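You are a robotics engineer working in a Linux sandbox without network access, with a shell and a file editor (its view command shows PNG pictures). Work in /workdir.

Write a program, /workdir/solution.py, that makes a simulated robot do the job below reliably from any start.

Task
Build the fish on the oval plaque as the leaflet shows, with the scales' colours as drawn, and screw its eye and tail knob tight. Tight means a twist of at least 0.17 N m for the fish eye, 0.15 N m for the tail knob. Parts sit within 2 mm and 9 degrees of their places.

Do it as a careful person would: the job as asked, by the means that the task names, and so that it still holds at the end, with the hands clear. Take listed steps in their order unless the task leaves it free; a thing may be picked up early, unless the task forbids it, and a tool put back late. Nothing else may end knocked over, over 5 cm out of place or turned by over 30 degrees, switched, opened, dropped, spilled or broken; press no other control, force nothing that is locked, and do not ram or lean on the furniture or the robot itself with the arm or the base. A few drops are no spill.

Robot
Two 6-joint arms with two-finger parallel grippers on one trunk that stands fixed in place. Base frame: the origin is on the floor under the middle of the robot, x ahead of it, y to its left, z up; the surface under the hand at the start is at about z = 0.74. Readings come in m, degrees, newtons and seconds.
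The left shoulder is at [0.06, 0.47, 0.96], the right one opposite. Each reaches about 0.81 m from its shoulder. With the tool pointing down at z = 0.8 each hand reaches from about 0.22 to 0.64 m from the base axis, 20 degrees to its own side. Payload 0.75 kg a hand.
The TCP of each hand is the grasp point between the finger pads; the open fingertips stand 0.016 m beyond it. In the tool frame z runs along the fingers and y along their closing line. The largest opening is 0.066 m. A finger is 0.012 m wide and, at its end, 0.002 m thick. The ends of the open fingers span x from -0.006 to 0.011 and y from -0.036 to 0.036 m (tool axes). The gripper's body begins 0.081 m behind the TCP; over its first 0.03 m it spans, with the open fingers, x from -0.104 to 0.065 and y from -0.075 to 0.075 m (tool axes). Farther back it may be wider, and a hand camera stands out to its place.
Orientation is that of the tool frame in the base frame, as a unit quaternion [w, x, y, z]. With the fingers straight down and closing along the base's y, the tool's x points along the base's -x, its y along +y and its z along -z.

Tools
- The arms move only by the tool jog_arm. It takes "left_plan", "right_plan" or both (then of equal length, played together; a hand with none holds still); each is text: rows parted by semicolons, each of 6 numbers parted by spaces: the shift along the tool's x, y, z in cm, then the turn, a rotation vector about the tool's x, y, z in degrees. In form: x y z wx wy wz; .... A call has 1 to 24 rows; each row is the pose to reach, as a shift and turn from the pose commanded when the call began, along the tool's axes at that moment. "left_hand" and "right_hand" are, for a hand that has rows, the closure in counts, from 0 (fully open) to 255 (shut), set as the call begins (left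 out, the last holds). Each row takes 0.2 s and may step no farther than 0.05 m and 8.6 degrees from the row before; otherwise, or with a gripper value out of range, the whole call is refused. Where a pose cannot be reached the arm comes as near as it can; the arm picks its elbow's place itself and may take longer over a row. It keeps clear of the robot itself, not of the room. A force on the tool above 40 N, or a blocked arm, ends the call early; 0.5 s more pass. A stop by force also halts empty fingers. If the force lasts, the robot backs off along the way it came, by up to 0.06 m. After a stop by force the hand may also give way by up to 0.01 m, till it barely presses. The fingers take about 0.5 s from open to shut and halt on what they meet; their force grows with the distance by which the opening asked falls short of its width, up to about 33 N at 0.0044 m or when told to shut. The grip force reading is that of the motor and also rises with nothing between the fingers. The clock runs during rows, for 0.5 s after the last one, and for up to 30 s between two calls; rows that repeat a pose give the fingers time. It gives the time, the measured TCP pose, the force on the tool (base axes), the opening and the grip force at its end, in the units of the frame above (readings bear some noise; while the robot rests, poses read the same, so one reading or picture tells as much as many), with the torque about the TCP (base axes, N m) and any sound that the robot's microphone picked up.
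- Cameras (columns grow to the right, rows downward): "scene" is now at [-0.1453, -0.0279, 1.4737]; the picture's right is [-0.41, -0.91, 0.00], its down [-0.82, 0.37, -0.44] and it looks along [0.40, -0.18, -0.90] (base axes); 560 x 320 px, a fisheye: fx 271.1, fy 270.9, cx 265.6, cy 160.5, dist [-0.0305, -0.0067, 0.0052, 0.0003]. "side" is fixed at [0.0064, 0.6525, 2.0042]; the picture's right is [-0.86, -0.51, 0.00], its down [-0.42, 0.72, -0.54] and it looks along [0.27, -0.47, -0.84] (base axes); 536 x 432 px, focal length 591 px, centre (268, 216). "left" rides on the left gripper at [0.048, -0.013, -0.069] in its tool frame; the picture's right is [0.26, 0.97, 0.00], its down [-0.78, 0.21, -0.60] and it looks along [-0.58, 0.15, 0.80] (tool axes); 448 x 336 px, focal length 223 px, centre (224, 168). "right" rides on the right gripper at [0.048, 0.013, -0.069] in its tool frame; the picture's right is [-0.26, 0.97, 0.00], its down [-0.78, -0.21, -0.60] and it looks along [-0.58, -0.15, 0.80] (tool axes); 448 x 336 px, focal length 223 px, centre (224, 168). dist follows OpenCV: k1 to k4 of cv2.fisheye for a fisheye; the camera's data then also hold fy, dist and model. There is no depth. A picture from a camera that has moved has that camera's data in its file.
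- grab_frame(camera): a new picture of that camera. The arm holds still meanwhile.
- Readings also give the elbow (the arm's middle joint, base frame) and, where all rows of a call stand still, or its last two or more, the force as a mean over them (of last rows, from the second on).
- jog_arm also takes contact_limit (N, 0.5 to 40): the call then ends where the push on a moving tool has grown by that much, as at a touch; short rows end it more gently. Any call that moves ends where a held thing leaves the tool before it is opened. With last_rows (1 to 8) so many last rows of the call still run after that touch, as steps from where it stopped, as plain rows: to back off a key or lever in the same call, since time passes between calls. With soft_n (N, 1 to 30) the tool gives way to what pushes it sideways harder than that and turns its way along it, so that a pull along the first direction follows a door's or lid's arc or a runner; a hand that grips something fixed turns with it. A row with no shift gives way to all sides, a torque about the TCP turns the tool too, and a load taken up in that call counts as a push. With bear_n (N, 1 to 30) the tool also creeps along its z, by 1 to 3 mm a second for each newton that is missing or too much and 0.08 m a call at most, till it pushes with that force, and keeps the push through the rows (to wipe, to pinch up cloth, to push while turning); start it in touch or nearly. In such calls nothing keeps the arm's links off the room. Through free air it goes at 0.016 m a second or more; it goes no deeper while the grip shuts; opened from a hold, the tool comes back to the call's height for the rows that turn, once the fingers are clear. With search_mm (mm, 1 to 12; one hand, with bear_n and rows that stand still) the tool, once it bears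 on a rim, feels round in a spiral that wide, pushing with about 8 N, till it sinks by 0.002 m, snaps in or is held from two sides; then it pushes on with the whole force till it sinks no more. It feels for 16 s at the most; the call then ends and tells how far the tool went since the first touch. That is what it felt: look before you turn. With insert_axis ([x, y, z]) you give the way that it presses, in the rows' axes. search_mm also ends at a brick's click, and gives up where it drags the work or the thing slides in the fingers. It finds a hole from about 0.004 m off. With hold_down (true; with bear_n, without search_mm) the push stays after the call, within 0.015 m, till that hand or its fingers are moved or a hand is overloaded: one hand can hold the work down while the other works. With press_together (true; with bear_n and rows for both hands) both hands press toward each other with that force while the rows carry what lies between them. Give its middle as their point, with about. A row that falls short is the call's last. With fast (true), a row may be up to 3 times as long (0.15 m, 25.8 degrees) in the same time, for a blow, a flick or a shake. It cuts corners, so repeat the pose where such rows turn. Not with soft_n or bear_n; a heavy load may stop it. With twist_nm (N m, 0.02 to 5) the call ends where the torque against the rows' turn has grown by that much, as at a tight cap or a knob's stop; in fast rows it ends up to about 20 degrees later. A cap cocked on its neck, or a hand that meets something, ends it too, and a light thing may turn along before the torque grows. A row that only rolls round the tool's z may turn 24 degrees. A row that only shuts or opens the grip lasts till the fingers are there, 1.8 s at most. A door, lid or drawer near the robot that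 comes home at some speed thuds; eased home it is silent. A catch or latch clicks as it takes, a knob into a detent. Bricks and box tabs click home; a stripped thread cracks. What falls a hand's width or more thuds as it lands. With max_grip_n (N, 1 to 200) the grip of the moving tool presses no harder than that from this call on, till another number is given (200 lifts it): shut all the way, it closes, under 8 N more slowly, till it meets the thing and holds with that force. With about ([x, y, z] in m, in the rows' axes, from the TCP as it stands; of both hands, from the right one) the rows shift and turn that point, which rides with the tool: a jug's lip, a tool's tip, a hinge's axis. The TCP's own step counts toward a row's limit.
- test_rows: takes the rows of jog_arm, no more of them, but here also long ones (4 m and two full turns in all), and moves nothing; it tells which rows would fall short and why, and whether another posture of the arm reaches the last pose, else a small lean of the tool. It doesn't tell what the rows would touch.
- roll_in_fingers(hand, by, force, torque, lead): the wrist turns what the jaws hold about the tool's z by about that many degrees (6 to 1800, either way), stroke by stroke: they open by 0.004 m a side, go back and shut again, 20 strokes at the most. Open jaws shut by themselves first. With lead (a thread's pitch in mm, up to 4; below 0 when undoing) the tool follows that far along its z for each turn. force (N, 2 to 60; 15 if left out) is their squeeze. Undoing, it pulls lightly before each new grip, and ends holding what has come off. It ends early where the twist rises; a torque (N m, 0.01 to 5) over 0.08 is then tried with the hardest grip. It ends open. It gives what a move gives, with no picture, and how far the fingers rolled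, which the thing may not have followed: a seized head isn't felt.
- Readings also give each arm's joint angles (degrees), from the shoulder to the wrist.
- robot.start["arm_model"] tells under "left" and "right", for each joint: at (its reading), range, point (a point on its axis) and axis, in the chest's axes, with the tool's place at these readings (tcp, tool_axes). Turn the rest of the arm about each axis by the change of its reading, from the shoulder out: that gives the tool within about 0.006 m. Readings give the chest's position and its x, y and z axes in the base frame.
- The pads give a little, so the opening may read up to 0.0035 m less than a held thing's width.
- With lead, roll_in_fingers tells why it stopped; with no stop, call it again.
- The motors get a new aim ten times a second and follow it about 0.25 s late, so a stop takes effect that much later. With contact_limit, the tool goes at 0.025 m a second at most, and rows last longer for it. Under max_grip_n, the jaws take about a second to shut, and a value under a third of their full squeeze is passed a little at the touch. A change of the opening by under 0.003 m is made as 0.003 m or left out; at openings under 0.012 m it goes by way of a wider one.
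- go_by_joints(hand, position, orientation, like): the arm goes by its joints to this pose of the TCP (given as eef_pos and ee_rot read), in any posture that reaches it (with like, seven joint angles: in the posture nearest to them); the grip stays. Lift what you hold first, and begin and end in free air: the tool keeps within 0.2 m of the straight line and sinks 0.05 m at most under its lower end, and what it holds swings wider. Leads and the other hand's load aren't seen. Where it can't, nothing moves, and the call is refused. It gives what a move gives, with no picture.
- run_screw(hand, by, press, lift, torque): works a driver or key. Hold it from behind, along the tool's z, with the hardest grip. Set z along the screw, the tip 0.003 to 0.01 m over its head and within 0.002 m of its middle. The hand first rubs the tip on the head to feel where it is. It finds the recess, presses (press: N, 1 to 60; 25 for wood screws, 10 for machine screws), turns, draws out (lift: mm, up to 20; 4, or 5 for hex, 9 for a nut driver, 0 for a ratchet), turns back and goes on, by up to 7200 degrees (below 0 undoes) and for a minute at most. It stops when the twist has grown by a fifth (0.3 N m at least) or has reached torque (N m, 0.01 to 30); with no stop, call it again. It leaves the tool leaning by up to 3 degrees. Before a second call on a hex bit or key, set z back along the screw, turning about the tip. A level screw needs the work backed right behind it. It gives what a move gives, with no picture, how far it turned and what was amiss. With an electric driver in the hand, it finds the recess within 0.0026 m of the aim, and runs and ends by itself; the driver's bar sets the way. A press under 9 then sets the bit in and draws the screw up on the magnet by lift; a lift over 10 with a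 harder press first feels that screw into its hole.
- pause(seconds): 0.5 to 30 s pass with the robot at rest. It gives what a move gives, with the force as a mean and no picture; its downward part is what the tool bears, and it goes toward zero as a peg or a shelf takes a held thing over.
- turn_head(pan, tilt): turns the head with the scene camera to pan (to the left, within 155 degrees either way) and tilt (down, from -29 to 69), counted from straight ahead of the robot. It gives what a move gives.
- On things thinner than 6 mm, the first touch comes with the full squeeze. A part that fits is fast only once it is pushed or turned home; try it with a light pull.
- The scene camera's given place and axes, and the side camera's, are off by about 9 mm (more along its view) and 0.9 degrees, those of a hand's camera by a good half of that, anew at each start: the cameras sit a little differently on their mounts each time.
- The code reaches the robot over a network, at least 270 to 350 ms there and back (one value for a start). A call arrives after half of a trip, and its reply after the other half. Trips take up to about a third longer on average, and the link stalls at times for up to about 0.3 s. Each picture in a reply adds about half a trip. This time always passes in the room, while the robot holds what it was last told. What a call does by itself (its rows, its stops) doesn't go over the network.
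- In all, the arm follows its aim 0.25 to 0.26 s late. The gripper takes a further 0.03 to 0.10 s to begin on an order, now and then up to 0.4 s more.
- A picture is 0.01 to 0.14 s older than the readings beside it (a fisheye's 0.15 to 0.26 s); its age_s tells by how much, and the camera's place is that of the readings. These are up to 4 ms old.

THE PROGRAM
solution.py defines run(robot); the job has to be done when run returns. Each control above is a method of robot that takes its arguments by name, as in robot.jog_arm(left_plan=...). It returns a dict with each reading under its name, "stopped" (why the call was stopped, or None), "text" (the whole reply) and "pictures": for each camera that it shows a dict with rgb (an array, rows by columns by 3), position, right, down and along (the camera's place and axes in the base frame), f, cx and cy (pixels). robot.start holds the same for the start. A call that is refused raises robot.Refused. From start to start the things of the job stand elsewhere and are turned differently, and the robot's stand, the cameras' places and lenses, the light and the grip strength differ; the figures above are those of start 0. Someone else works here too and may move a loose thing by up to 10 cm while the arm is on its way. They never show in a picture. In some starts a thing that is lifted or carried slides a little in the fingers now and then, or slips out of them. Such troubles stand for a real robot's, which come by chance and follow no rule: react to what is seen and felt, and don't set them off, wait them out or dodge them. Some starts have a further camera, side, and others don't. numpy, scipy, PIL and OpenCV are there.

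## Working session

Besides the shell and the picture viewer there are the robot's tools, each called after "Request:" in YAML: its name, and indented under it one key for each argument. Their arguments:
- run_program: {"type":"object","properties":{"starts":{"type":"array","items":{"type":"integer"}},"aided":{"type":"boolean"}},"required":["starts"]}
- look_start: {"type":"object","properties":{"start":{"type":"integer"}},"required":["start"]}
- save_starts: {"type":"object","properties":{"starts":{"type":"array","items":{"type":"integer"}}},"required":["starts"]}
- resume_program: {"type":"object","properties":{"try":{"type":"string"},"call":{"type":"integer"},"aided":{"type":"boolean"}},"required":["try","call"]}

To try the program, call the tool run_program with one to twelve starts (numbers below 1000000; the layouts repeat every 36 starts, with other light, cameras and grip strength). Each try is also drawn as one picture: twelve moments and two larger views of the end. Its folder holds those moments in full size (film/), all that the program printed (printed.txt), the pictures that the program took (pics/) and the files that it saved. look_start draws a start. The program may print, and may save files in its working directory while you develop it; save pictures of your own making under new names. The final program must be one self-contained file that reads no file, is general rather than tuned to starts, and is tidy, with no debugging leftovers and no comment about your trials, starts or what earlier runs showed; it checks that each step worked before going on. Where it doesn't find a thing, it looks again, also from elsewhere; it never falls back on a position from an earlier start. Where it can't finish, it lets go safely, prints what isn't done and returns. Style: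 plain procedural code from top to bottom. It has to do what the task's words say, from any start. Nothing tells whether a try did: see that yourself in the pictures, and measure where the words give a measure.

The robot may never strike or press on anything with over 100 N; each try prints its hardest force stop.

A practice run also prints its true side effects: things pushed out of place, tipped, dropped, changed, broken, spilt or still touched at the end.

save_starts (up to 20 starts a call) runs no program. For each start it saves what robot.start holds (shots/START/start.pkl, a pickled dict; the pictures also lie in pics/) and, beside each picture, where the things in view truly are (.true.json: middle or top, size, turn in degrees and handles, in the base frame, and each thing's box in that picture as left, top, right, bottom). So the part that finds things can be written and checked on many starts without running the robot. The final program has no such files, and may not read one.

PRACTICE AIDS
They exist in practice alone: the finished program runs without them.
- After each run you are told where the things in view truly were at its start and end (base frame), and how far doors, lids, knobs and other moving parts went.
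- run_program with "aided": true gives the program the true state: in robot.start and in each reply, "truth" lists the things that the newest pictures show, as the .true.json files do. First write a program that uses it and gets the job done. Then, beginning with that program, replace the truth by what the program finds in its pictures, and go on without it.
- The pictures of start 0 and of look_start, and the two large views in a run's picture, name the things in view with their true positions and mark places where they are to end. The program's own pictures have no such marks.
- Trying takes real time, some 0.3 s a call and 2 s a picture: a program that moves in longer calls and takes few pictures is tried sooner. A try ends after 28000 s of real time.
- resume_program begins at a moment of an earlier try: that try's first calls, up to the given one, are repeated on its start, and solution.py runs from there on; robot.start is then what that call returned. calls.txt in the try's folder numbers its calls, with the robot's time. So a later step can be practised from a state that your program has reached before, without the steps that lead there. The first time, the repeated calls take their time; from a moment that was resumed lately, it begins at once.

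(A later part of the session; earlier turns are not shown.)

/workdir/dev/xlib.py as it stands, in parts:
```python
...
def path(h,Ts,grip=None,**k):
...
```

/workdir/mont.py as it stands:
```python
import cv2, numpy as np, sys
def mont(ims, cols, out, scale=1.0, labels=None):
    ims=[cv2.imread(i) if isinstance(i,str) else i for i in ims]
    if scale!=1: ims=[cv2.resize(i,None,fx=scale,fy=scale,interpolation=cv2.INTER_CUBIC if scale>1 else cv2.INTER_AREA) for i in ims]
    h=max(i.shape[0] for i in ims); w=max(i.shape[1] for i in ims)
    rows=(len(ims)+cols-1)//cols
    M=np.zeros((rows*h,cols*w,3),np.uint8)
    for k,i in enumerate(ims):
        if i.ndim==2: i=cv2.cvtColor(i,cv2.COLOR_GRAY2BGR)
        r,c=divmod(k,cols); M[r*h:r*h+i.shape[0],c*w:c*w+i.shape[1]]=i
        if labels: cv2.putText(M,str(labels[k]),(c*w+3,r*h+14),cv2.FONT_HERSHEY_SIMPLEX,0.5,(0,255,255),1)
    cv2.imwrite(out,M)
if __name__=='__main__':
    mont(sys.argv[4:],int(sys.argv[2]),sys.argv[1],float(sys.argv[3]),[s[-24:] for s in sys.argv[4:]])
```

View /workdir/v/a.png

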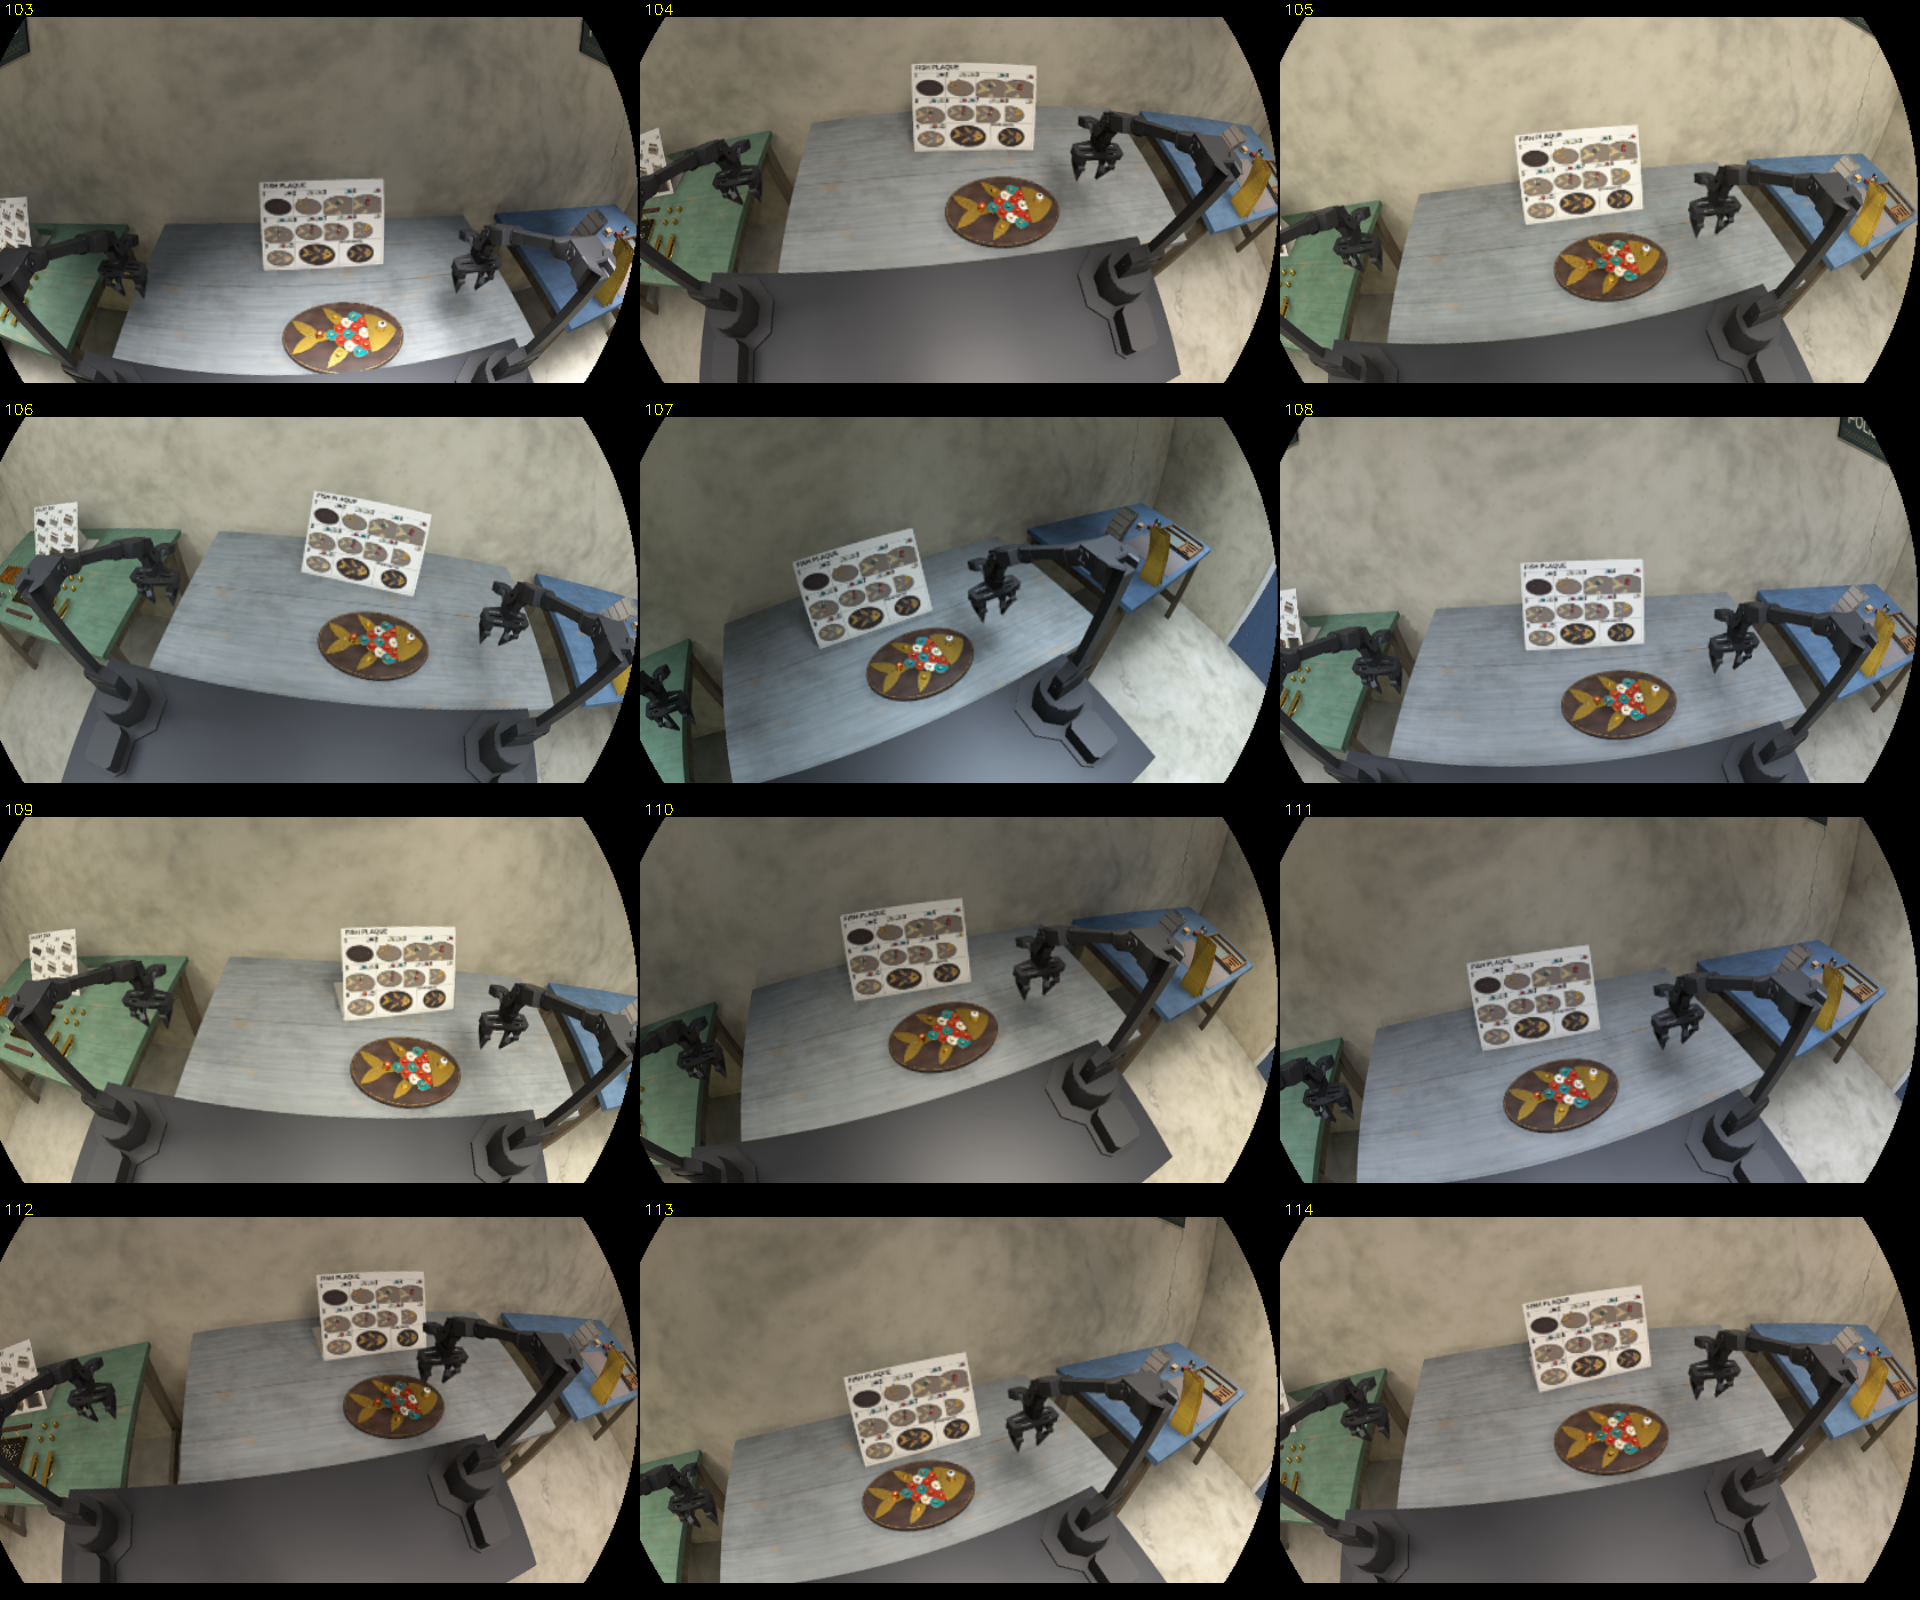

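View /workdir/v/b.png

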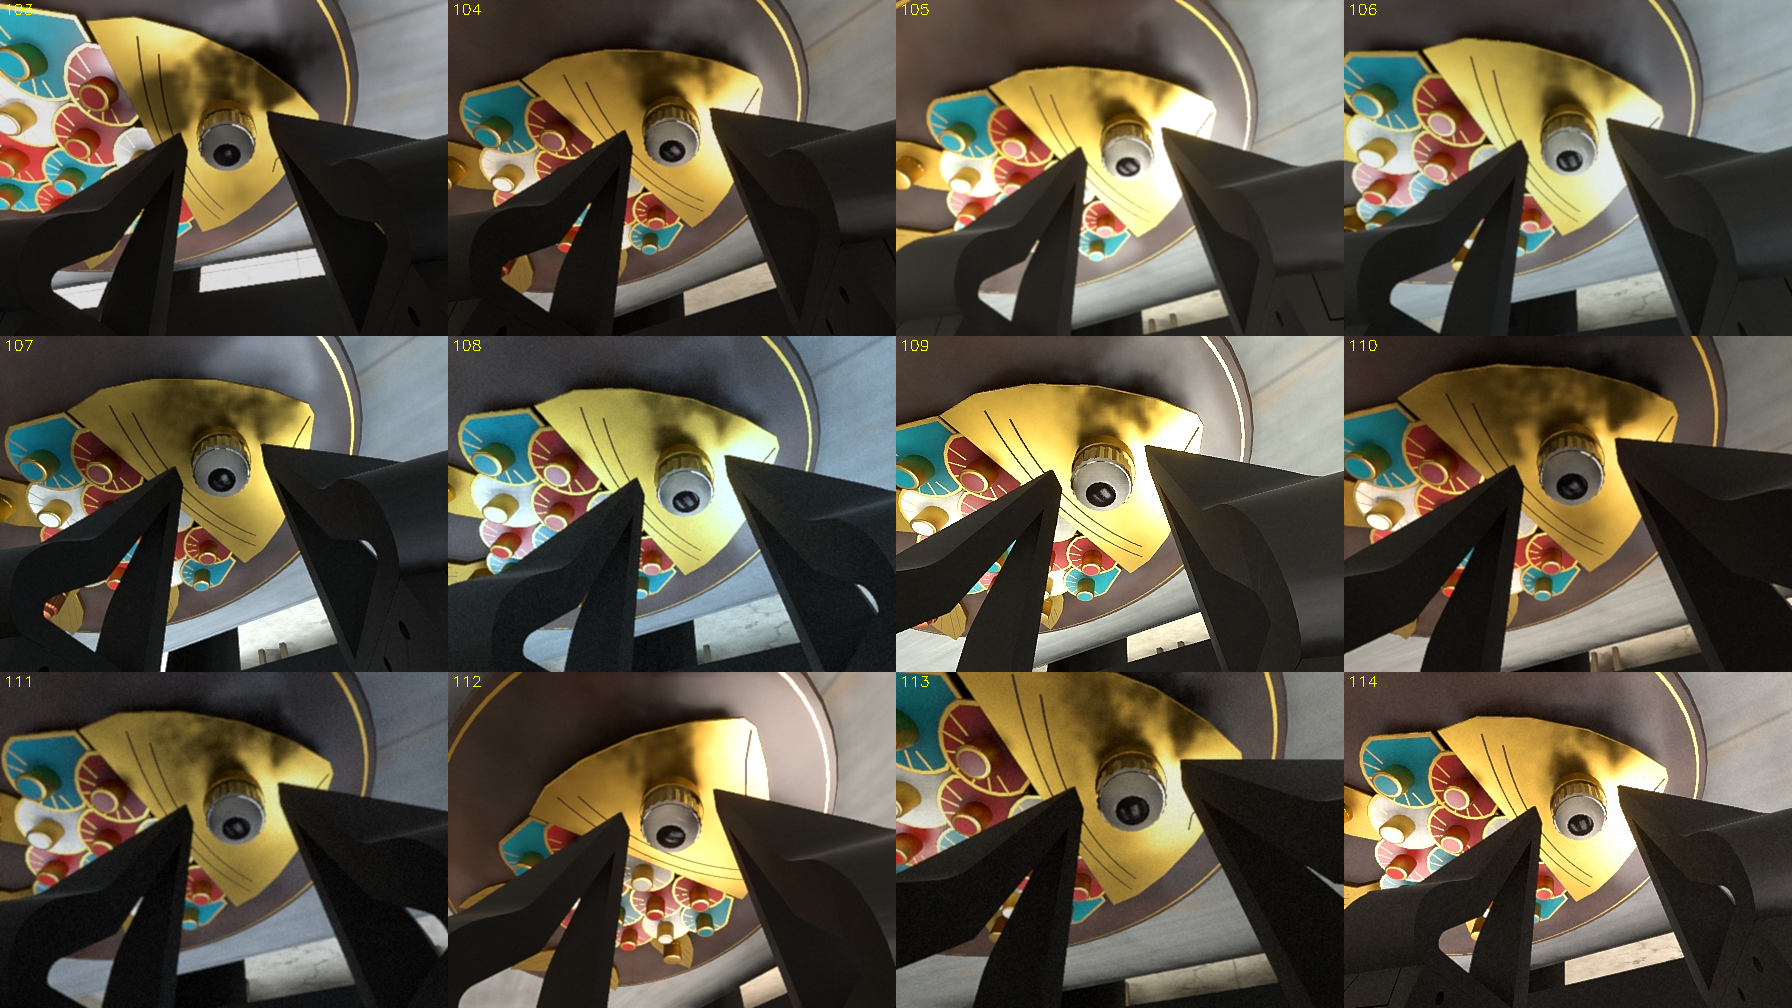

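```bash
cd /workdir; cat > /tmp/endm2.py <<'E'
import glob,cv2,numpy as np,sys
sys.path.insert(0,'/workdir')
from mont import mont
C={'103':(342,337),'104':(362,212),'105':(331,266),'106':(373,246),'107':(280,264),'108':(338,305),'109':(405,273),'110':(303,238),'111':(280,295),'112':(393,206),'113':(278,295),'114':(331,238)}
A=[];L=[]
for d in sorted(glob.glob('runs/033_start*')):
    im=cv2.imread(glob.glob(d+'/film/11_*')[0]); x,y=C[d[-3:]]
    c=im[y-44:y+44,x-66:x+66].astype(float); c=np.clip(c*230/np.percentile(c,99.5),0,255).astype(np.uint8)
    A.append(c); L.append(d[-3:])
mont(A,4,'v/a.png',3.5,L)
E
python3 /tmp/endm2.py; sed -n 1760,2175p solution.py
```

```text
def sight(job, arm, part, doubt):
    """Measures a loose part from close by; False if it doesn't show within about that doubt."""
    view = look(job, arm)
    part.T = unsunk(job, part) if part.fallen else flat(part.T)
    loosen(job.known, part, doubt, 8, 2 * MM, 0.7 * doubt / MM if part.fallen else 0.3)
    return track_part(job, view, part, least=0.4 if doubt > 0.005 else 0.3)


def holds(job, arm):
    return arm.load is not None and abs(opening(job, arm) - arm.width) < 2.4 * MM + 0.1 * arm.width


def measure_load(job, arm, view):
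    """Finds how the part sits in the fingers, as far as the picture tells."""
    kind = arm.load.kind
    carry = carried_to(shift(*-PAD) @ arm.gripped)
    firm, slid = [fit_shape(view, kind.shape, inv(arm.mount) @ arm.gripped, carry * sigmas ** 2 @ carry.T, levels)
                  for sigmas, levels in ((FIRM_GRIP, [(2, 1.2), (1, 1)]), (SLID_GRIP, [(4, 1.2), (2, 1.2), (1, 1)]))]
    if firm and slid and slid.score > max(firm.score + 0.08, 0.4):
        arm.gripped, firm = arm.mount @ slid.T, slid
    if firm and firm.score > 0.25:
        arm.held = arm.mount @ firm.T
        note_colour(job, view, arm.load, firm.T)


def close_in(job, plan):
    """Brings the open fingers round a part; False if it isn't where the plan has it."""
    arm, part, planned = plan.arm, plan.part, plan.part.T
    if not travel(job, arm, backed(part.T @ plan.grasp, 0.04), OPEN):
        return False
    for count, (doubt, distance) in enumerate([(0.008, 0.016), (0.003, 0)] + [(0.002, 0)] * 5):
        if not sight(job, arm, part, doubt):
            return False
        if part.kind in NUTS:
            part.T = part.T @ pose(rot_z(yaw_of(inv(part.T) @ planned)))
        moved, off = gap(planned, part.T), gap(part.T @ plan.grasp, tool_pose(job, arm))
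        slack = np.array([1.6, 2.5, 3 if part.fallen and count > 3 else 1.2]) * MM
        if (np.abs(off[:3]) < slack * max(1 + part.fallen / 2, count / 3)).all():
            return True
        tool = backed(part.T @ plan.grasp, distance)
        if norm(moved[:3]) > 0.02 or norm(moved[3:]) > 18 * DEG or not in_reach(job, arm, tool):
            return False
        if not steer(job, arm, tool, plan.gape):
            return False
    return False


def pick(job, plan):
    """Grips and lifts a part; False if that fails."""
    arm, part = plan.arm, plan.part
    if not close_in(job, plan):
        steer(job, arm, backed(tool_pose(job, arm), 0.02))
        return False
    miss = inv(tool_pose(job, arm)) @ part.T @ plan.grasp
    arm.load, arm.width = part, plan.width
    arm.gripped = arm.held = shift(0, -apply(miss, PAD)[1], 0) @ miss @ inv(plan.hold)
    set_fingers(job, arm, 0)
    if part.fallen and opening(job, arm) > plan.width:
        rise(job, arm, tool_pose(job, arm)[2, 3] + 0.015)
    if not holds(job, arm):
        release(job, arm)
    return rise(job, arm) and holds(job, arm)


def release(job, arm):
    """Opens the fingers a little and draws them off the part."""
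    part, arm.load = arm.load, None
    part.T = tool_pose(job, arm) @ arm.held
    set_fingers(job, arm, max(opening(job, arm), arm.width) + 0.012)
    T = tool_pose(job, arm)
    follow(job, arm, [backed(T, distance) for distance in (0.004, 0.012, 0.024)])
    follow(job, arm, [backed(T, 0.04)] * 2, OPEN)


def set_down(job, arm, spot):
    """Sets the part that is held on the table in this pose; True if it is seen to stand there."""
    part = arm.load
    if not (travel(job, arm, raised(spot, 0.025) @ inv(arm.held)) and holds(job, arm)):
        return False
    measure_load(job, arm, look(job, arm))
    steer(job, arm, raised(spot, -1.5 * MM) @ inv(arm.held), stride=0.004)
    release(job, arm)
    part.fallen = False
    return sight(job, arm, part, 0.006)


# ---------------------------------------------------------------- fitting a part to the plaque

GUESSES = np.mgrid[-16:17, -16:17].T * 0.25 * MM
PEG_HEIGHT = (PEG_TOP - PLAQUE_TOP) * MM


def offset(job, arm, step):
    """How far the held part is from its seat, in the seat's axes."""
    return gap(job.plaque.T @ step.seat, tool_pose(job, arm) @ arm.held)


def over_seat(job, arm, step, height, aside=(0, 0), turn=0):
    return job.plaque.T @ step.seat @ pose(rot_z(turn), [*aside, height]) @ inv(arm.held)


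def take_aim(job, arm):
    """Measures the load and the plaque; False if the load is gone or the plaque isn't where it was."""
    if not holds(job, arm):
        return False
    view = look(job, arm)
    measure_load(job, arm, view)
    jostle(job.known, job.plaque, 0.4 * MM, 0.15)
    return track_work(job, view)


def hover(job, arm, step, top, aside=(0, 0)):
    """Comes down in two measured steps till the held part is just over the height top."""
    for height in (0.013, 0.004):
        steer(job, arm, over_seat(job, arm, step, top + height, aside), stride=0.004)
        take_aim(job, arm)


def line_up(job, arm, step):
    """Brings the held part over its peg or stud; False if it is gone or the plaque can't be found."""
    for _ in range(3):
        if travel(job, arm, over_seat(job, arm, step, step.entry + 0.025)) and take_aim(job, arm):
            return True
        if not (holds(job, arm) and regain_plaque(job)):
            break
    return False


def dab(job, arm, step, top, depth, aside=(0, 0), turn=0):
    """Lowers the held part from over the height top to depth under it; tells how far under top it got."""
    heights = [] if offset(job, arm, step)[2] > top + 0.002 else [top + 0.004, top + 0.008, top + 0.005]
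    heights += [top + 0.003, *np.linspace(top + 0.001, top - depth, 4)]
    follow(job, arm, [over_seat(job, arm, step, height, aside, turn) for height in heights])
    return top - offset(job, arm, step)[2]


def wiggle(job, arm):
    """Rocks the tool to all sides, keeping its push."""
    sides = np.r_[polar(2.2 * MM, np.repeat([0, 180, 90, 270, 45, 225, 135, 315], 2)), [[0, 0]]]
    jog(job, arm, [shift(x, y, 0) @ arm.command for x, y in sides])


def slides_on(job, arm, step):
    """Whether a part that seems to have found its peg or stud is nearly down, or else goes on down freely."""
    height = offset(job, arm, step)[2]
    if height < PEG_HEIGHT + 0.009:
        return True
    steer(job, arm, raised(tool_pose(job, arm), -0.005), stride=0.002)
    return height - offset(job, arm, step)[2] > (0.002 if job.reading[arm.hand + "_wrist_force"][2] < 7 else 0.004)


def find_peg(job, arm, step):
    """Dabs the part where its hole most likely is over the peg or stud, till it sinks on."""
    chances = (1 + (norm(GUESSES) / (1.7 * MM)) ** 2) ** -3
    for _ in range(10):
        aside = GUESSES.reshape(-1, 2)[blur(chances, 3).argmax()]
        hover(job, arm, step, step.entry, aside)
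        if not (holds(job, arm) and alike(arm.load, step) and (step.kind not in NUTS or runs_true(arm))):
            break
        if dab(job, arm, step, step.entry, 0.005, aside) < 0.0033:
            chances *= 1 - 0.9 * np.exp(-(norm(GUESSES - offset(job, arm, step)[:2]) / (1.2 * MM)) ** 3)
            wiggle(job, arm)
        sunk = step.entry - offset(job, arm, step)[2] > (0.001 if step.kind in NUTS else 0.003)
        if sunk and holds(job, arm) and (catch_thread if step.kind in NUTS else slides_on)(job, arm, step):
            return True
        chances *= 1 - 0.6 * np.exp(-(norm(GUESSES - aside) / (1.2 * MM)) ** 3)
    return False


def push_home(job, arm, step):
    """Lowers a part that has found its peg or stud, turning it a little if it doesn't go all the way."""
    top = PEG_HEIGHT if step.entry > PEG_HEIGHT + MM else 0
    steer(job, arm, over_seat(job, arm, step, top + 0.004 if top else -0.001), stride=0.004)
    for turn in (0, 0, 2.5, -2.5, 5, -5, None):
        take_aim(job, arm)
        if not 0.0022 < offset(job, arm, step)[2] < PEG_HEIGHT + 0.012 or turn is None or not holds(job, arm):
            return holds(job, arm) and offset(job, arm, step)[2] < 0.0035
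        if top:
            dab(job, arm, step, top, top + 0.0005, turn=turn)
        else:
            steer(job, arm, over_seat(job, arm, step, -0.0015, turn=turn))


def pose_on_seat(job, view, kind, seat, play):
    """The pose, in its seat's frame, of a part that should be on that seat; None if it doesn't show."""
    hidden = grow(paint(view, kind.shape, expect(job.known, view, job.plaque, seat).T), 8)
    jostle(job.known, job.plaque, 1 * MM, 0.4)
    track_work(job, altered(view, free=view.free & ~hidden))
    expected = expect(job.known, view, job.plaque, seat, play)
    fit = fit_shape(view, kind.shape, expected.T, expected.spread, levels_for(view, kind, expected.T))
    return nudge(fit.x) if fit and fit.score > (0.3 if kind in NUTS else 0.45) else None


def is_seated(job, arm, step):
    """Checks a part that has been let go, from other sides too if the first picture leaves doubt."""
    for side in (None, 70, -70):
        view = look_at(job, arm, apply(job.plaque.T @ step.seat, [0, 0, 0.015]), 0.15, side) if side else look(job, arm)
        T = view and pose_on_seat(job, view, step.kind, step.seat, variances(2 * MM, 5, 2.5 * MM, 3))
        if T is not None:
            top = apply(T, [0, 0, step.kind.height]) - [0, 0, step.kind.height]
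            if norm(top[:2]) < 3 * MM and top[2] < 2.8 * MM and tilt_of(T) < 7 and abs(yaw_of(T)) < 8:
                step.seat = step.seat @ pose(rot_z(yaw_of(T)))
                return True
    return False


# ---------------------------------------------------------------- screwing the tail knob and the eye on

STROKE = 140
SNUG, TIGHT, WRIST_FRICTION = 0.15, 0.17, 0.08


def roll(job, arm, angle, per_row=23, **options):
    """Turns the last joint to this angle; False if the robot stopped."""
    turn = angle - inverse(arm.hand, arm.command)[5]
    count = min(int(abs(turn) / per_row) + 1, 24)
    return play(job, arm, np.outer(np.arange(1, count + 1) / count, [0, 0, 0, 0, 0, turn * DEG]), **options)


def runs_true(arm):
    """Whether a nut sits deep enough in the fingers, and nearly enough on the wrist's axis, to be turned."""
    return norm(arm.held[:2, 3]) < 3 * MM and arm.held[2, 3] < TIP_Z + 6 * MM and tilt_of(arm.held) > 173


def face_stud(job, arm, step):
    """Turns a nut's seat so that the wrist arrives there at the beginning of a stroke."""
    angle = inverse(arm.hand, reading_for(job.known, arm.hand, over_seat(job, arm, step, 0)))[5]
    step.seat = step.seat @ pose(rot_z(angle + STROKE))


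def catch_thread(job, arm, step):
    """Gives a nut that bears on its stud one stroke; turns it back if it hasn't gone down the stud."""
    if offset(job, arm, step)[2] < step.entry - 0.0038:
        steer(job, arm, over_seat(job, arm, step, step.entry - 0.0085))
    roll(job, arm, STROKE, 12, twist_nm=SNUG)
    take_aim(job, arm)
    if holds(job, arm) and offset(job, arm, step)[2] < step.entry - 0.003 and norm(offset(job, arm, step)[:2]) < 0.003:
        return True
    roll(job, arm, -STROKE)
    return False


def grip_anew(job, arm, step, pad_x):
    """Lets go of the nut, turns the wrist back and grips it this far along the pads; tells the nut's height."""
    nut, arm.load = arm.load, None
    set_fingers(job, arm, arm.width + 0.016)
    if norm(offset(job, arm, step)[:2]) > 0.004:
        travel(job, arm, over_seat(job, arm, step, 0.02))
    roll(job, arm, -STROKE)
    T = pose_on_seat(job, look(job, arm), nut.kind, step.seat @ shift(0, 0, 0.002), variances(0.4 * MM, 1, 3 * MM, 1))
    arm.load, arm.held = nut, inv(grasp_poses(nut.kind)[0, PITCHES == 0][0] @ shift(-pad_x, 0, -0.8 * MM))
    face_stud(job, arm, step)
    height = min(offset(job, arm, step)[2], 0.004) if T is None else T[2, 3] + 0.002
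    aim = np.clip(height - 0.4 * MM, 0, 0.006)
    for _ in range(4):
        off = offset(job, arm, step)
        if norm(off[:2]) < 1.3 * MM and abs(off[2] - aim) < 1 * MM and norm(off[3:5]) < 1.5 * DEG:
            break
        steer(job, arm, over_seat(job, arm, step, aim))
    set_fingers(job, arm, 0)
    return height


def tighten(job, arm):
    """Turns on in small steps, far enough for the fingers to meet two flats; tells the greatest twist taken."""
    twists = [0]
    while len(twists) < 28 and max(twists) < 1.3 * TIGHT and holds(job, arm):
        roll(job, arm, inverse(arm.hand, arm.command)[5] + 1.9, 1)
        twists.append(job.reading[arm.hand + "_ft_torque"][2] - WRIST_FRICTION)
        if max(twists) > 1.1 * TIGHT and twists[-1] < max(twists):
            break
    return max(twists)


def screw(job, arm, step):
    """Runs a nut whose thread has caught down its stud, stroke by stroke, and tightens it.

    Tells the greatest twist that it has taken at the bottom; None if the nut is gone.
    """
    snug, twists, misses = False, [], 0
    for _ in range(24):
        height = grip_anew(job, arm, step, 3 * MM if snug else 1 * MM)
        misses = 0 if holds(job, arm) else misses + 1
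        if misses == 3:
            return None
        if misses:
            continue
        if snug and height < 0.0025:
            twists.append(tighten(job, arm))
            if twists[-1] > 1.1 * TIGHT or sum(twist > SNUG / 2 for twist in twists) == 5:
                break
            snug = twists[-1] > SNUG / 2
        else:
            snug = not snug and not roll(job, arm, STROKE, 12, twist_nm=SNUG)
    return max(twists, default=0)


# ---------------------------------------------------------------- the job

def leaflet_steps():
    """Each part's seat on the plaque, and how far above it the part meets its peg or stud."""
    rows = [(FIN, "brass", x, y, PLAQUE_TOP, turn, PEG_TOP) for x, y, turn in FIN_PEGS]
    rows += [(TAIL, "brass", *TAIL_STUD[:2], PLAQUE_TOP, 0, TAIL_STUD[2])]
    rows += [(SCALE, colour, x - SOCKET_X, y, PLAQUE_TOP, 0, PEG_TOP) for x, y, colour in SCALE_PEGS]
    rows += [(HEAD, "brass", *HEAD_STUD[:2], PLAQUE_TOP, 0, HEAD_STUD[2]),
             (KNOB, "red", *TAIL_STUD[:2], PLAQUE_TOP + TAIL.height / MM, 0, TAIL_STUD[2]),
             (EYE, "white", *HEAD_STUD[:2], PLAQUE_TOP + HEAD.height / MM, 0, HEAD_STUD[2])]
    return [Record(kind=kind, colour=colour, seat=pose(rot_z(turn), np.array([x, y, z]) * MM), entry=(top - z) * MM)
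            for kind, colour, x, y, z, turn, top in rows]


def fit_part(job, arm, step):
    """Fits the held part; False if it isn't on its seat afterwards."""
    if step.kind in NUTS:
        face_stud(job, arm, step)
    if not (line_up(job, arm, step) and find_peg(job, arm, step)):
        return False
    if step.kind in NUTS:
        step.twist = screw(job, arm, step)
        release(job, arm)
        return step.twist is not None
    if not push_home(job, arm, step):
        return False
    release(job, arm)
    return is_seated(job, arm, step)


def put_by(job, arm, part):
    """Frees the hand of a part that is fallen or whose move has failed, and looks where and how that lies."""
    for _ in range(3):
        if holds(job, arm) and rise(job, arm) and holds(job, arm):
            measure_load(job, arm, look(job, arm))
            spot = resting_pose(job, arm)
            make_room(job, arm, spot)
            set_down(job, arm, spot)
    if arm.load is not None:
        release(job, arm)
    job.parts = without(job.parts, part)
    place = job.lost[part.kind.name] = flat(part.T)[:3, 3]
    for side in (0, 100, -100):
        if look_over(job, place, side, part.kind):
            break


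def next_plan(job, step, failures):
    """What to move next: what has fallen on the plaque, else the step's part, else a fallen one; None if nothing."""
    fallen = [part for part in job.parts if part.fallen and failures % 6 < 5]
    for parts in ([part for part in fallen if lies_within(part, job.plaque)],
                  [part for part in job.parts if alike(part, step) and not part.fallen],
                  of_kind(fallen, step.kind), fallen):
        plans = [plan_righting(job, part, failures) if part.fallen else plan_move(job, part, step.seat, failures)
                 for part in parts]
        if any(np.isfinite(plan.cost) for plan in plans):
            return min(plans, key=lambda plan: plan.cost)
    return None


def do_step(job, step):
    """Brings a part to its seat, by way of the table where one grasp can't do it."""
    failures = searches = 0
    for _ in range(24):
        plan = next_plan(job, step, failures)
        if plan is None:
            searches += not search_table(job, step.kind, searches)
            if searches == 3:
                break
        else:
            arm, part = plan.arm, plan.part
            make_room(job, arm, part.T, job.plaque.T @ step.seat if plan.relay is None else plan.relay)
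            if pick(job, plan) and not part.fallen:
                if plan.relay is None and fit_part(job, arm, step):
                    job.parts = without(job.parts, part)
                    return True
                if plan.relay is not None and set_down(job, arm, plan.relay):
                    continue
            put_by(job, arm, part)
        failures += 1
    return False


def run(robot):
    job = new_job(robot)
    if survey(job):
        while job.steps and do_step(job, job.steps[0]):
            job.fitted.append(job.steps.pop(0))
    for arm in job.arms.values():
        park(job, arm)
    nuts = [step for step in job.fitted if step.kind in NUTS]
    undone = [f"fit the {name_of(step)}" for step in job.steps]
    undone += [f"tighten the {name_of(nut)}" for nut in nuts if nut.twist < TIGHT]
    if undone:
        print("Not done:", ", ".join(undone))
    else:
        print("The fish is built:", ", ".join(f"{name_of(nut)} at {nut.twist:.2f} N m" for nut in nuts))
```

View /workdir/v/a.png

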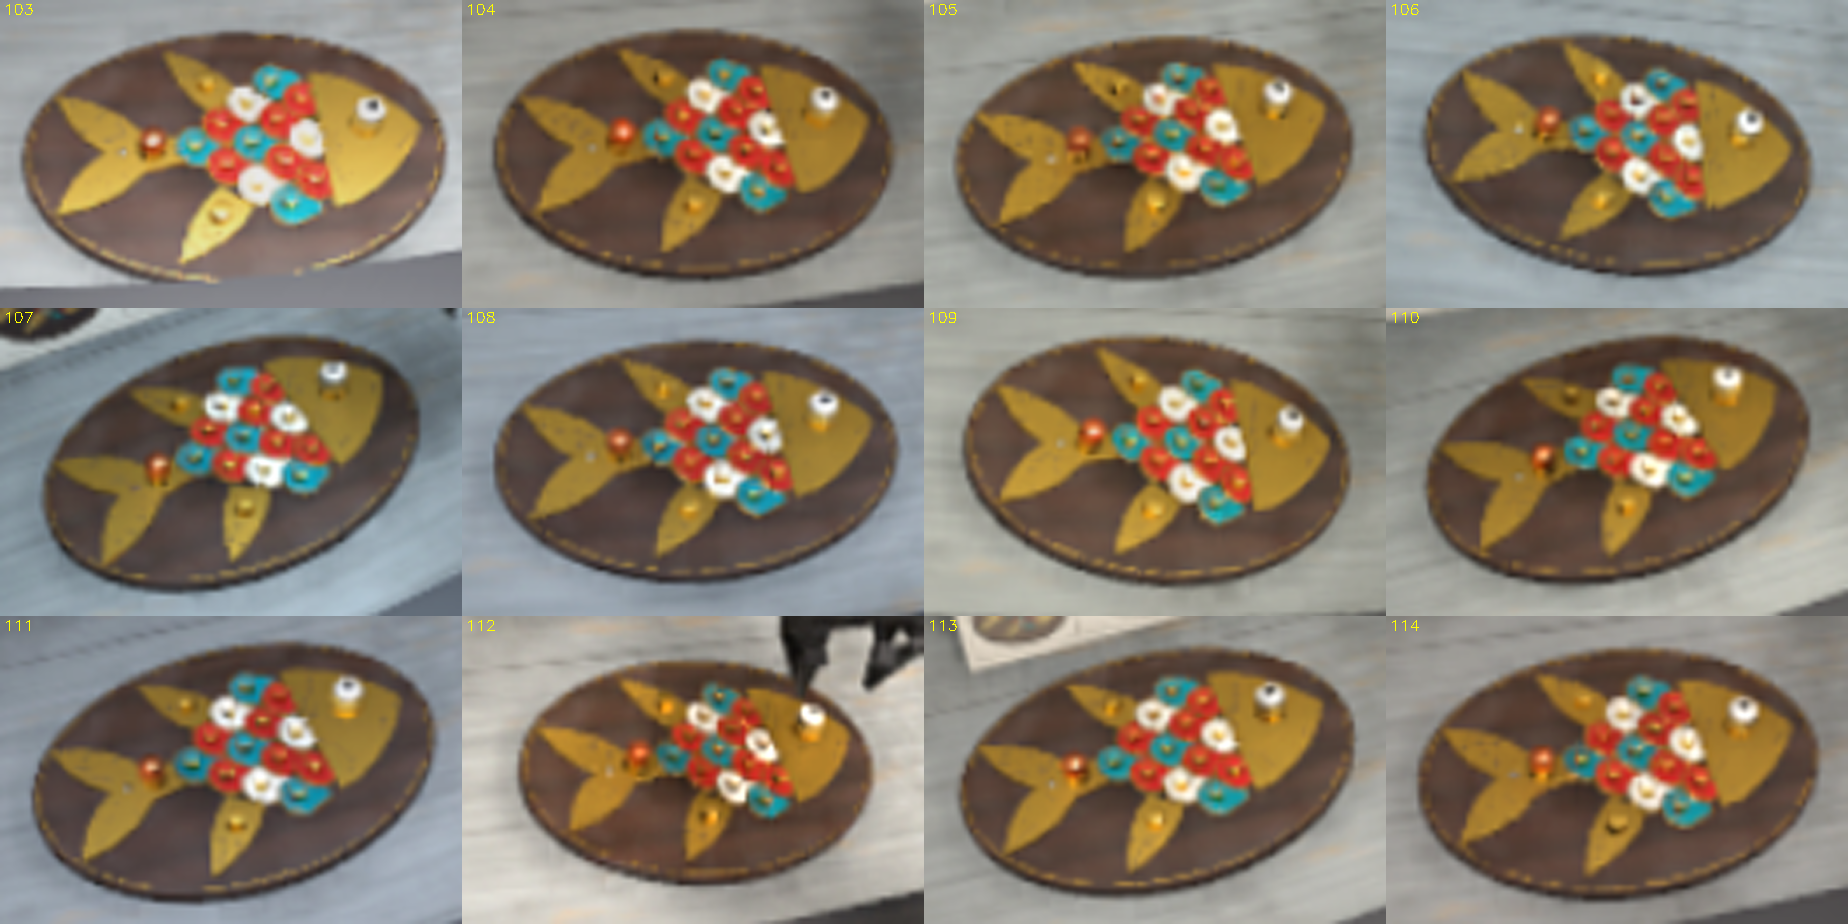

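View /workdir/runs/033_start112/film.png

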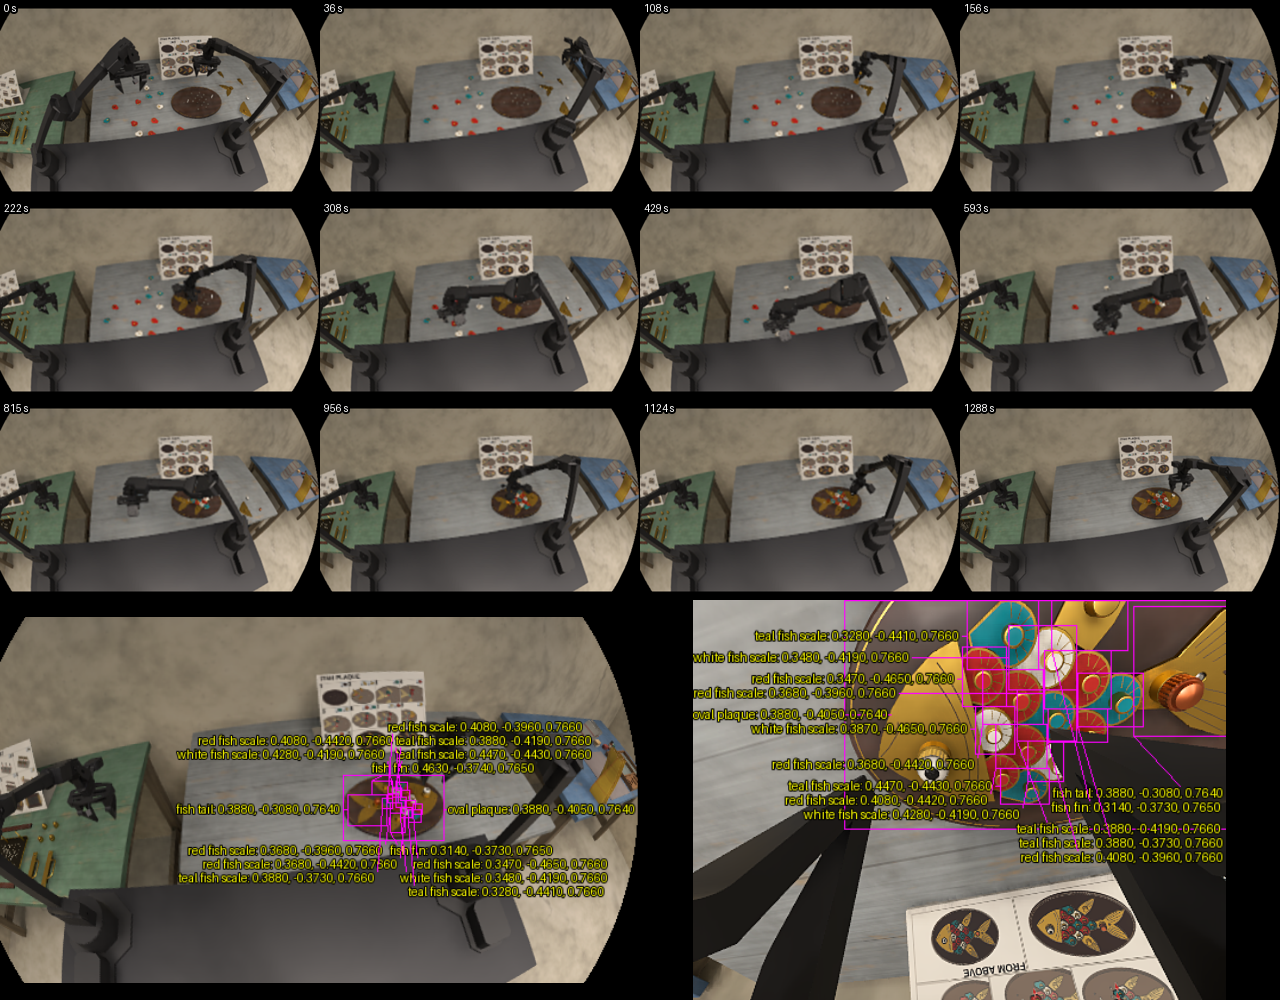

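```bash
cd /workdir; sed -n 1580,1760p solution.py; cat runs/033_start103/pics/933_right.json; grep -n "def park" -A22 solution.py
```

```text
def viewpoint(job, arm, point, distance, turn):
    """An easy tool pose from which a point shows, about that far round from the shoulder's side, and its cost."""
    extras = np.array([0, 0.015, 0.03, 0.06])
    tools = np.array([[[aimed_at(arm, point, axes, distance + extra) for extra in extras] for axes in row]
                      for row in GRASP_AXES])
    cost = effort(job, arm.hand, tools) + 60 * extras
    cost += np.abs(wrap(HEADINGS - bearing(arm, point) - turn))[:, None, None] / 20
    cost += np.where(apply_each(tools, HAND_POINTS)[..., 2].min(-1) < TABLE_Z + 0.06, np.inf, 0)
    return tools[np.unravel_index(cost.argmin(), cost.shape)], cost.min()


def look_at(job, arm, point, distance, turn):
    """A picture of a point; None if the arm finds no place to take it from."""
    tool, cost = viewpoint(job, arm, point, distance, turn)
    if cost > LAST_RESORT:
        return None
    make_room(job, arm, tool)
    travel(job, arm, tool, None if arm.load else OPEN)
    return look(job, arm)


def handiest_arm(job, point):
    return min(job.arms.values(), key=lambda arm: norm(point - SHOULDER[arm.hand]) + 0.15 * norm(point - arm.command[:3, 3]))


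def regain_plaque(job):
    """Looks at the plaque from above, and finds it anew if it has been moved; False if it doesn't show."""
    last = job.plaque.T
    for side in (0, 70, -70):
        view = look_at(job, job.arms["right"], last[:3, 3], 0.3, side)
        for T in plaque_guesses(view, camera_pose(job.known, view), last) if view else []:
            job.plaque.T = at_height(flat(T), last[2, 3])
            loosen(job.known, job.plaque, 0.005, 3, tilt=0.1)
            if track_work(job, view) and match(view, RIM, expect(job.known, view, job.plaque).T, view.free) > 0.12:
                return True
    job.plaque.T = last
    return False


def missing_kinds(job):
    """The kinds of which the steps that are left need more than are known."""
    return [kind for kind in LOOSE_KINDS if len(of_kind(job.parts, kind)) < len(of_kind(job.steps, kind))]


def intact(job, view):
    """The pixels of the fitted parts, except round patches whose detail isn't theirs, as where a part has fallen."""
    plaque, seen = inv(camera_pose(job.known, view)) @ job.plaque.T, unshaded(view).rgb
    labels, model, usable = np.zeros(view.free.shape, int), seen.copy(), view.free & (view.rgb.min(2) < 245)
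    for i, part in enumerate(job.fitted):
        faces = paint(view, part.kind.shape, plaque @ part.seat).astype(int)
        labels = np.maximum(labels, (faces > 0) * (faces + 10 * i + 200 * (faces > 4)))
    for label in np.unique(labels * usable)[1:]:
        model[(labels == label) & usable] = np.median(seen[(labels == label) & usable], axis=0)
    mm = view.f * MM / norm(plaque[:3, 3])
    seen, model = (blur(image, 1.5 * mm) - blur(image, 4.5 * mm) for image in (seen, blur(model, 0.7)))
    shared, due, shown = (blur((a * b).sum(2) * usable, 5 * mm) + 4
                          for a, b in ((seen, model), (model, model), (seen, seen)))
    return (labels > 0) & ~grow(opened(shared < 0.6 * np.sqrt(due * shown), round(6 * mm)), round(14 * mm))


def unexplained(job, view):
    """The view without the pixels that known parts take up."""
    camera = inv(camera_pose(job.known, view))
    masks = [intact(job, view)] + [paint(view, part.kind.shape, camera @ part.T) > 0 for part in job.parts]
    return altered(view, free=view.free & ~grow(union(masks, view.free), 2))


def check_parts(job, view):
    """Measures the plaque and the loose parts that a view shows well, and forgets those that are gone."""
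    camera = inv(camera_pose(job.known, view))
    if share_shown(view, PLAQUE, camera @ job.plaque.T) > 0.3:
        jostle(job.known, job.plaque, 1 * MM, 0.4)
        track_work(job, view)
    for part in sorted(job.parts, key=lambda part: norm((camera @ part.T)[:3, 3])):
        if norm((camera @ part.T)[:3, 3]) < 0.32 and share_shown(view, part.kind, camera @ part.T) == 1:
            jostle(job.known, part, 2 * MM, 4)
            if not track_part(job, view, part, least=0.35):
                job.parts = without(job.parts, part)


def seated(job):
    return [altered(step, T=job.plaque.T @ step.seat) for step in job.fitted]


def is_fitted(job, kind, T):
    """Whether what shows at T is one of the parts on their seats."""
    return any(norm(gap(part.T, T) * [1, 1, 0.4, 0.025, 0.025, 0.025]) < 0.012 for part in of_kind(seated(job), kind))


def odd_spots(job, view):
    """The places on the table, the plaque or the fish where a view shows something that isn't accounted for."""
    camera = camera_pose(job.known, view)
    cells = sort_cells(unexplained(job, view), camera, job.arms[view.hand].wood)
    odd = opened(closed(cells.part, 1) & cells.shown, 2)
    odd |= cells.outlined & ~grow(odd | footprint_map([job.plaque]), 8)
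    odd &= grow(hull(np.argwhere(job.table)), 8) & (clearance(job, GRID) > 0.015)
    spots = [GRID[tuple(blob.T)].mean(0, float) for blob in blobs(odd, 170e-6, 0.015)
             if cells.busy[tuple(blob.T)].sum() > 25]
    lifts = 0.02 * footprint_map([job.plaque]) + 0.008 * footprint_map(seated(job))
    return [spot + (camera[:3, 3] - spot) * under(lifts, spot) / (camera[2, 3] - spot[2]) - [0, 0, 0.01]
            for spot in spots if clearance(job, spot) > 0.022]


def identify(pictures, cameras, spot, kinds, wood):
    """The part of one of these kinds that explains best what all the views show at a spot, and its score."""
    best = Record(merit=0, score=0)
    for kind, first in product(kinds, range(len(cameras))):
        views = [singled_out(picture, kind, spot[2]) for picture in pictures]
        for T in ways_to_lie(views[first], cameras[first], kind, spot):
            spread = variances(0.003, 3, 0.003, 3) + along_ray(T, cameras[first], 0.02 + 1.5 * (spot[2] - TABLE_Z))
            fits = [fit_loose(view, kind, inv(camera) @ T, spread) for view, camera in zip(views, cameras)]
            colours = [fit and stands_out(view, kind, fit.T) and colour_of(view, kind, fit.T, wood)
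                       for view, fit in zip(views, fits)]
            if all(colours) and (kind is SCALE or set(colours) & set(LEAST_SCORES[kind.name])):
                score = np.mean([fit.score * trust(picture, kind, fit.T) + 0.07 * hole_sign(picture, kind, fit.T)
                                 for picture, fit in zip(pictures, fits)])
                score -= 0.2 if set(colours) == {"white"} and kind is not EYE else 0
                merit = (score - 0.002 * sum(fit.strain for fit in fits)) * kind.area ** 0.08
                if merit > best.merit:
                    best = Record(merit=merit, score=score, kind=kind, T=cameras[first - 1] @ fits[first - 1].T)
    return best


def lies_so(job, view, part, T, fallen):
    """Takes a part to be at T, as fallen or else flat on the table; False if the view speaks against that."""
    part.T, part.fallen = T if fallen else flat(T), fallen
    note_colour(job, view, part, inv(camera_pose(job.known, view)) @ T)
    loosen(job.known, part, 0.005, 5, *((0.004, 5) if fallen else ()))
    return track_part(job, view, part)


def inspect(job, spot, kinds):
    """Looks at a spot from two sides, and enters the part that lies there in whatever way."""
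    arm, views = handiest_arm(job, spot), []
    for side in (60, -60):
        view = look_at(job, arm, spot, 0.16, side)
        if view:
            check_parts(job, view)
            views.append(unexplained(job, view))
    best = identify(views, [camera_pose(job.known, view) for view in views], spot, kinds, arm.wood)
    if best.score > 0.45 and not is_fitted(job, best.kind, best.T):
        job.parts.append(new_thing(job, best.kind, "white", best.T))
        seems = tilt_of(best.T) > (25 if best.kind in NUTS else 12) or under(footprint_map([job.plaque]), best.T[:3, 3])
        for fallen in (seems, True, seems):
            if lies_so(job, views[-1], job.parts[-1], best.T, fallen):
                break


def look_over(job, place, side, kind):
    """Looks for a part of this kind round a place, and brings what is known there up to date; True if it finds one."""
    count = len(of_kind(job.parts, kind))
    view = look_at(job, handiest_arm(job, place), place, 0.27, side)
    if view:
        check_parts(job, view)
        for spot in sorted(odd_spots(job, view), key=lambda spot: norm(spot - place) + 5 * spot[2])[:4]:
            kinds = [k for k in LOOSE_KINDS if k in missing_kinds(job) or k is kind and len(of_kind(job.parts, k)) <= count]
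            if kinds and norm(spot - place) < 0.22 and not under(footprint_map(job.parts), spot):
                inspect(job, spot, kinds)
    return len(of_kind(job.parts, kind)) > count


def search_table(job, kind, failures):
    """Looks for a part of this kind all over the table, from another side after each failure."""
    likeliest = job.lost.get(kind.name, job.plaque.T[:3, 3] + [0, 0.4 if kind is SCALE else -0.4, 0])
    places = sorted(SEARCH_PLACES, key=lambda place: norm(place - likeliest))
    return any(look_over(job, place, (0, 90, -90)[failures % 3], kind) for place in places)


# ---------------------------------------------------------------- picking a part up and setting it down

FIRM_GRIP = np.array([1 * MM, 0.4 * MM, 1 * MM, 1 * DEG, 1.2 * DEG, 3 * DEG])
SLID_GRIP = np.array([4 * MM, 0.6 * MM, 4 * MM, 1.5 * DEG, 10 * DEG, 10 * DEG])


def unsunk(job, part):
    """A fallen part's pose, raised till none of it is inside the table or the plaque."""
    points = apply(part.T, part.kind.shape.points)
    floor = TABLE_Z + PLAQUE_TOP * MM * ~grow(~footprint_map([job.plaque]), 5)
    return raised(part.T, max(0, (under(floor, points) - points[:, 2]).max()))


{"position": [0.3856, -0.2391, 0.866], "right": [-0.1795, -0.9816, 0.0646], "down": [-0.786, 0.1825, 0.5906], "along": [-0.5916, 0.0553, -0.8044], "f": 223.3, "cx": 224.0, "cy": 168.0, "age_s": 0.081}1124:def park(job, arm):
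1125-    rise(job, arm)
1126-    if norm(arm.command[:3, 3] - PARKS[arm.hand][:3, 3]) > 0.04:
1127-        follow(job, arm, way_across(job, arm, tool_pose(job, arm), PARKS[arm.hand]))
1128-
1129-
1130-def make_room(job, arm, *poses):
1131-    """Parks the other arm if it is near these poses."""
1132-    other, side = (job.arms["left"], 1) if arm.hand == "right" else (job.arms["right"], -1)
1133-    if min(side * (other.command[1, 3] - T[1, 3]) for T in poses) < 0.3:
1134-        park(job, other)
1135-
1136-
1137-def look(job, arm):
1138-    """A new picture of a hand's camera; the camera's stated place also tells where the joints have crept to."""
1139-    picture = ask(job, "grab_frame", camera=arm.hand)["pictures"][arm.hand]
1140-    arm.q = inverse(arm.hand, inv(arm.stated_bias) @ stated_camera(picture) @ inv(arm.stated_mount))
1141-    view = Record(rgb=picture["rgb"].astype(np.float32), f=picture["f"], softness=0.6, hand=arm.hand, q=arm.q,
1142-                  centre=np.array([picture["cx"], picture["cy"]]) - 0.5, width=opening(job, arm), mount=arm.mount)
1143-    view.free = ~finger_mask(view, arm.mount)
1144-    enter_view(job.known, view)
1145-    return view
1146-
```

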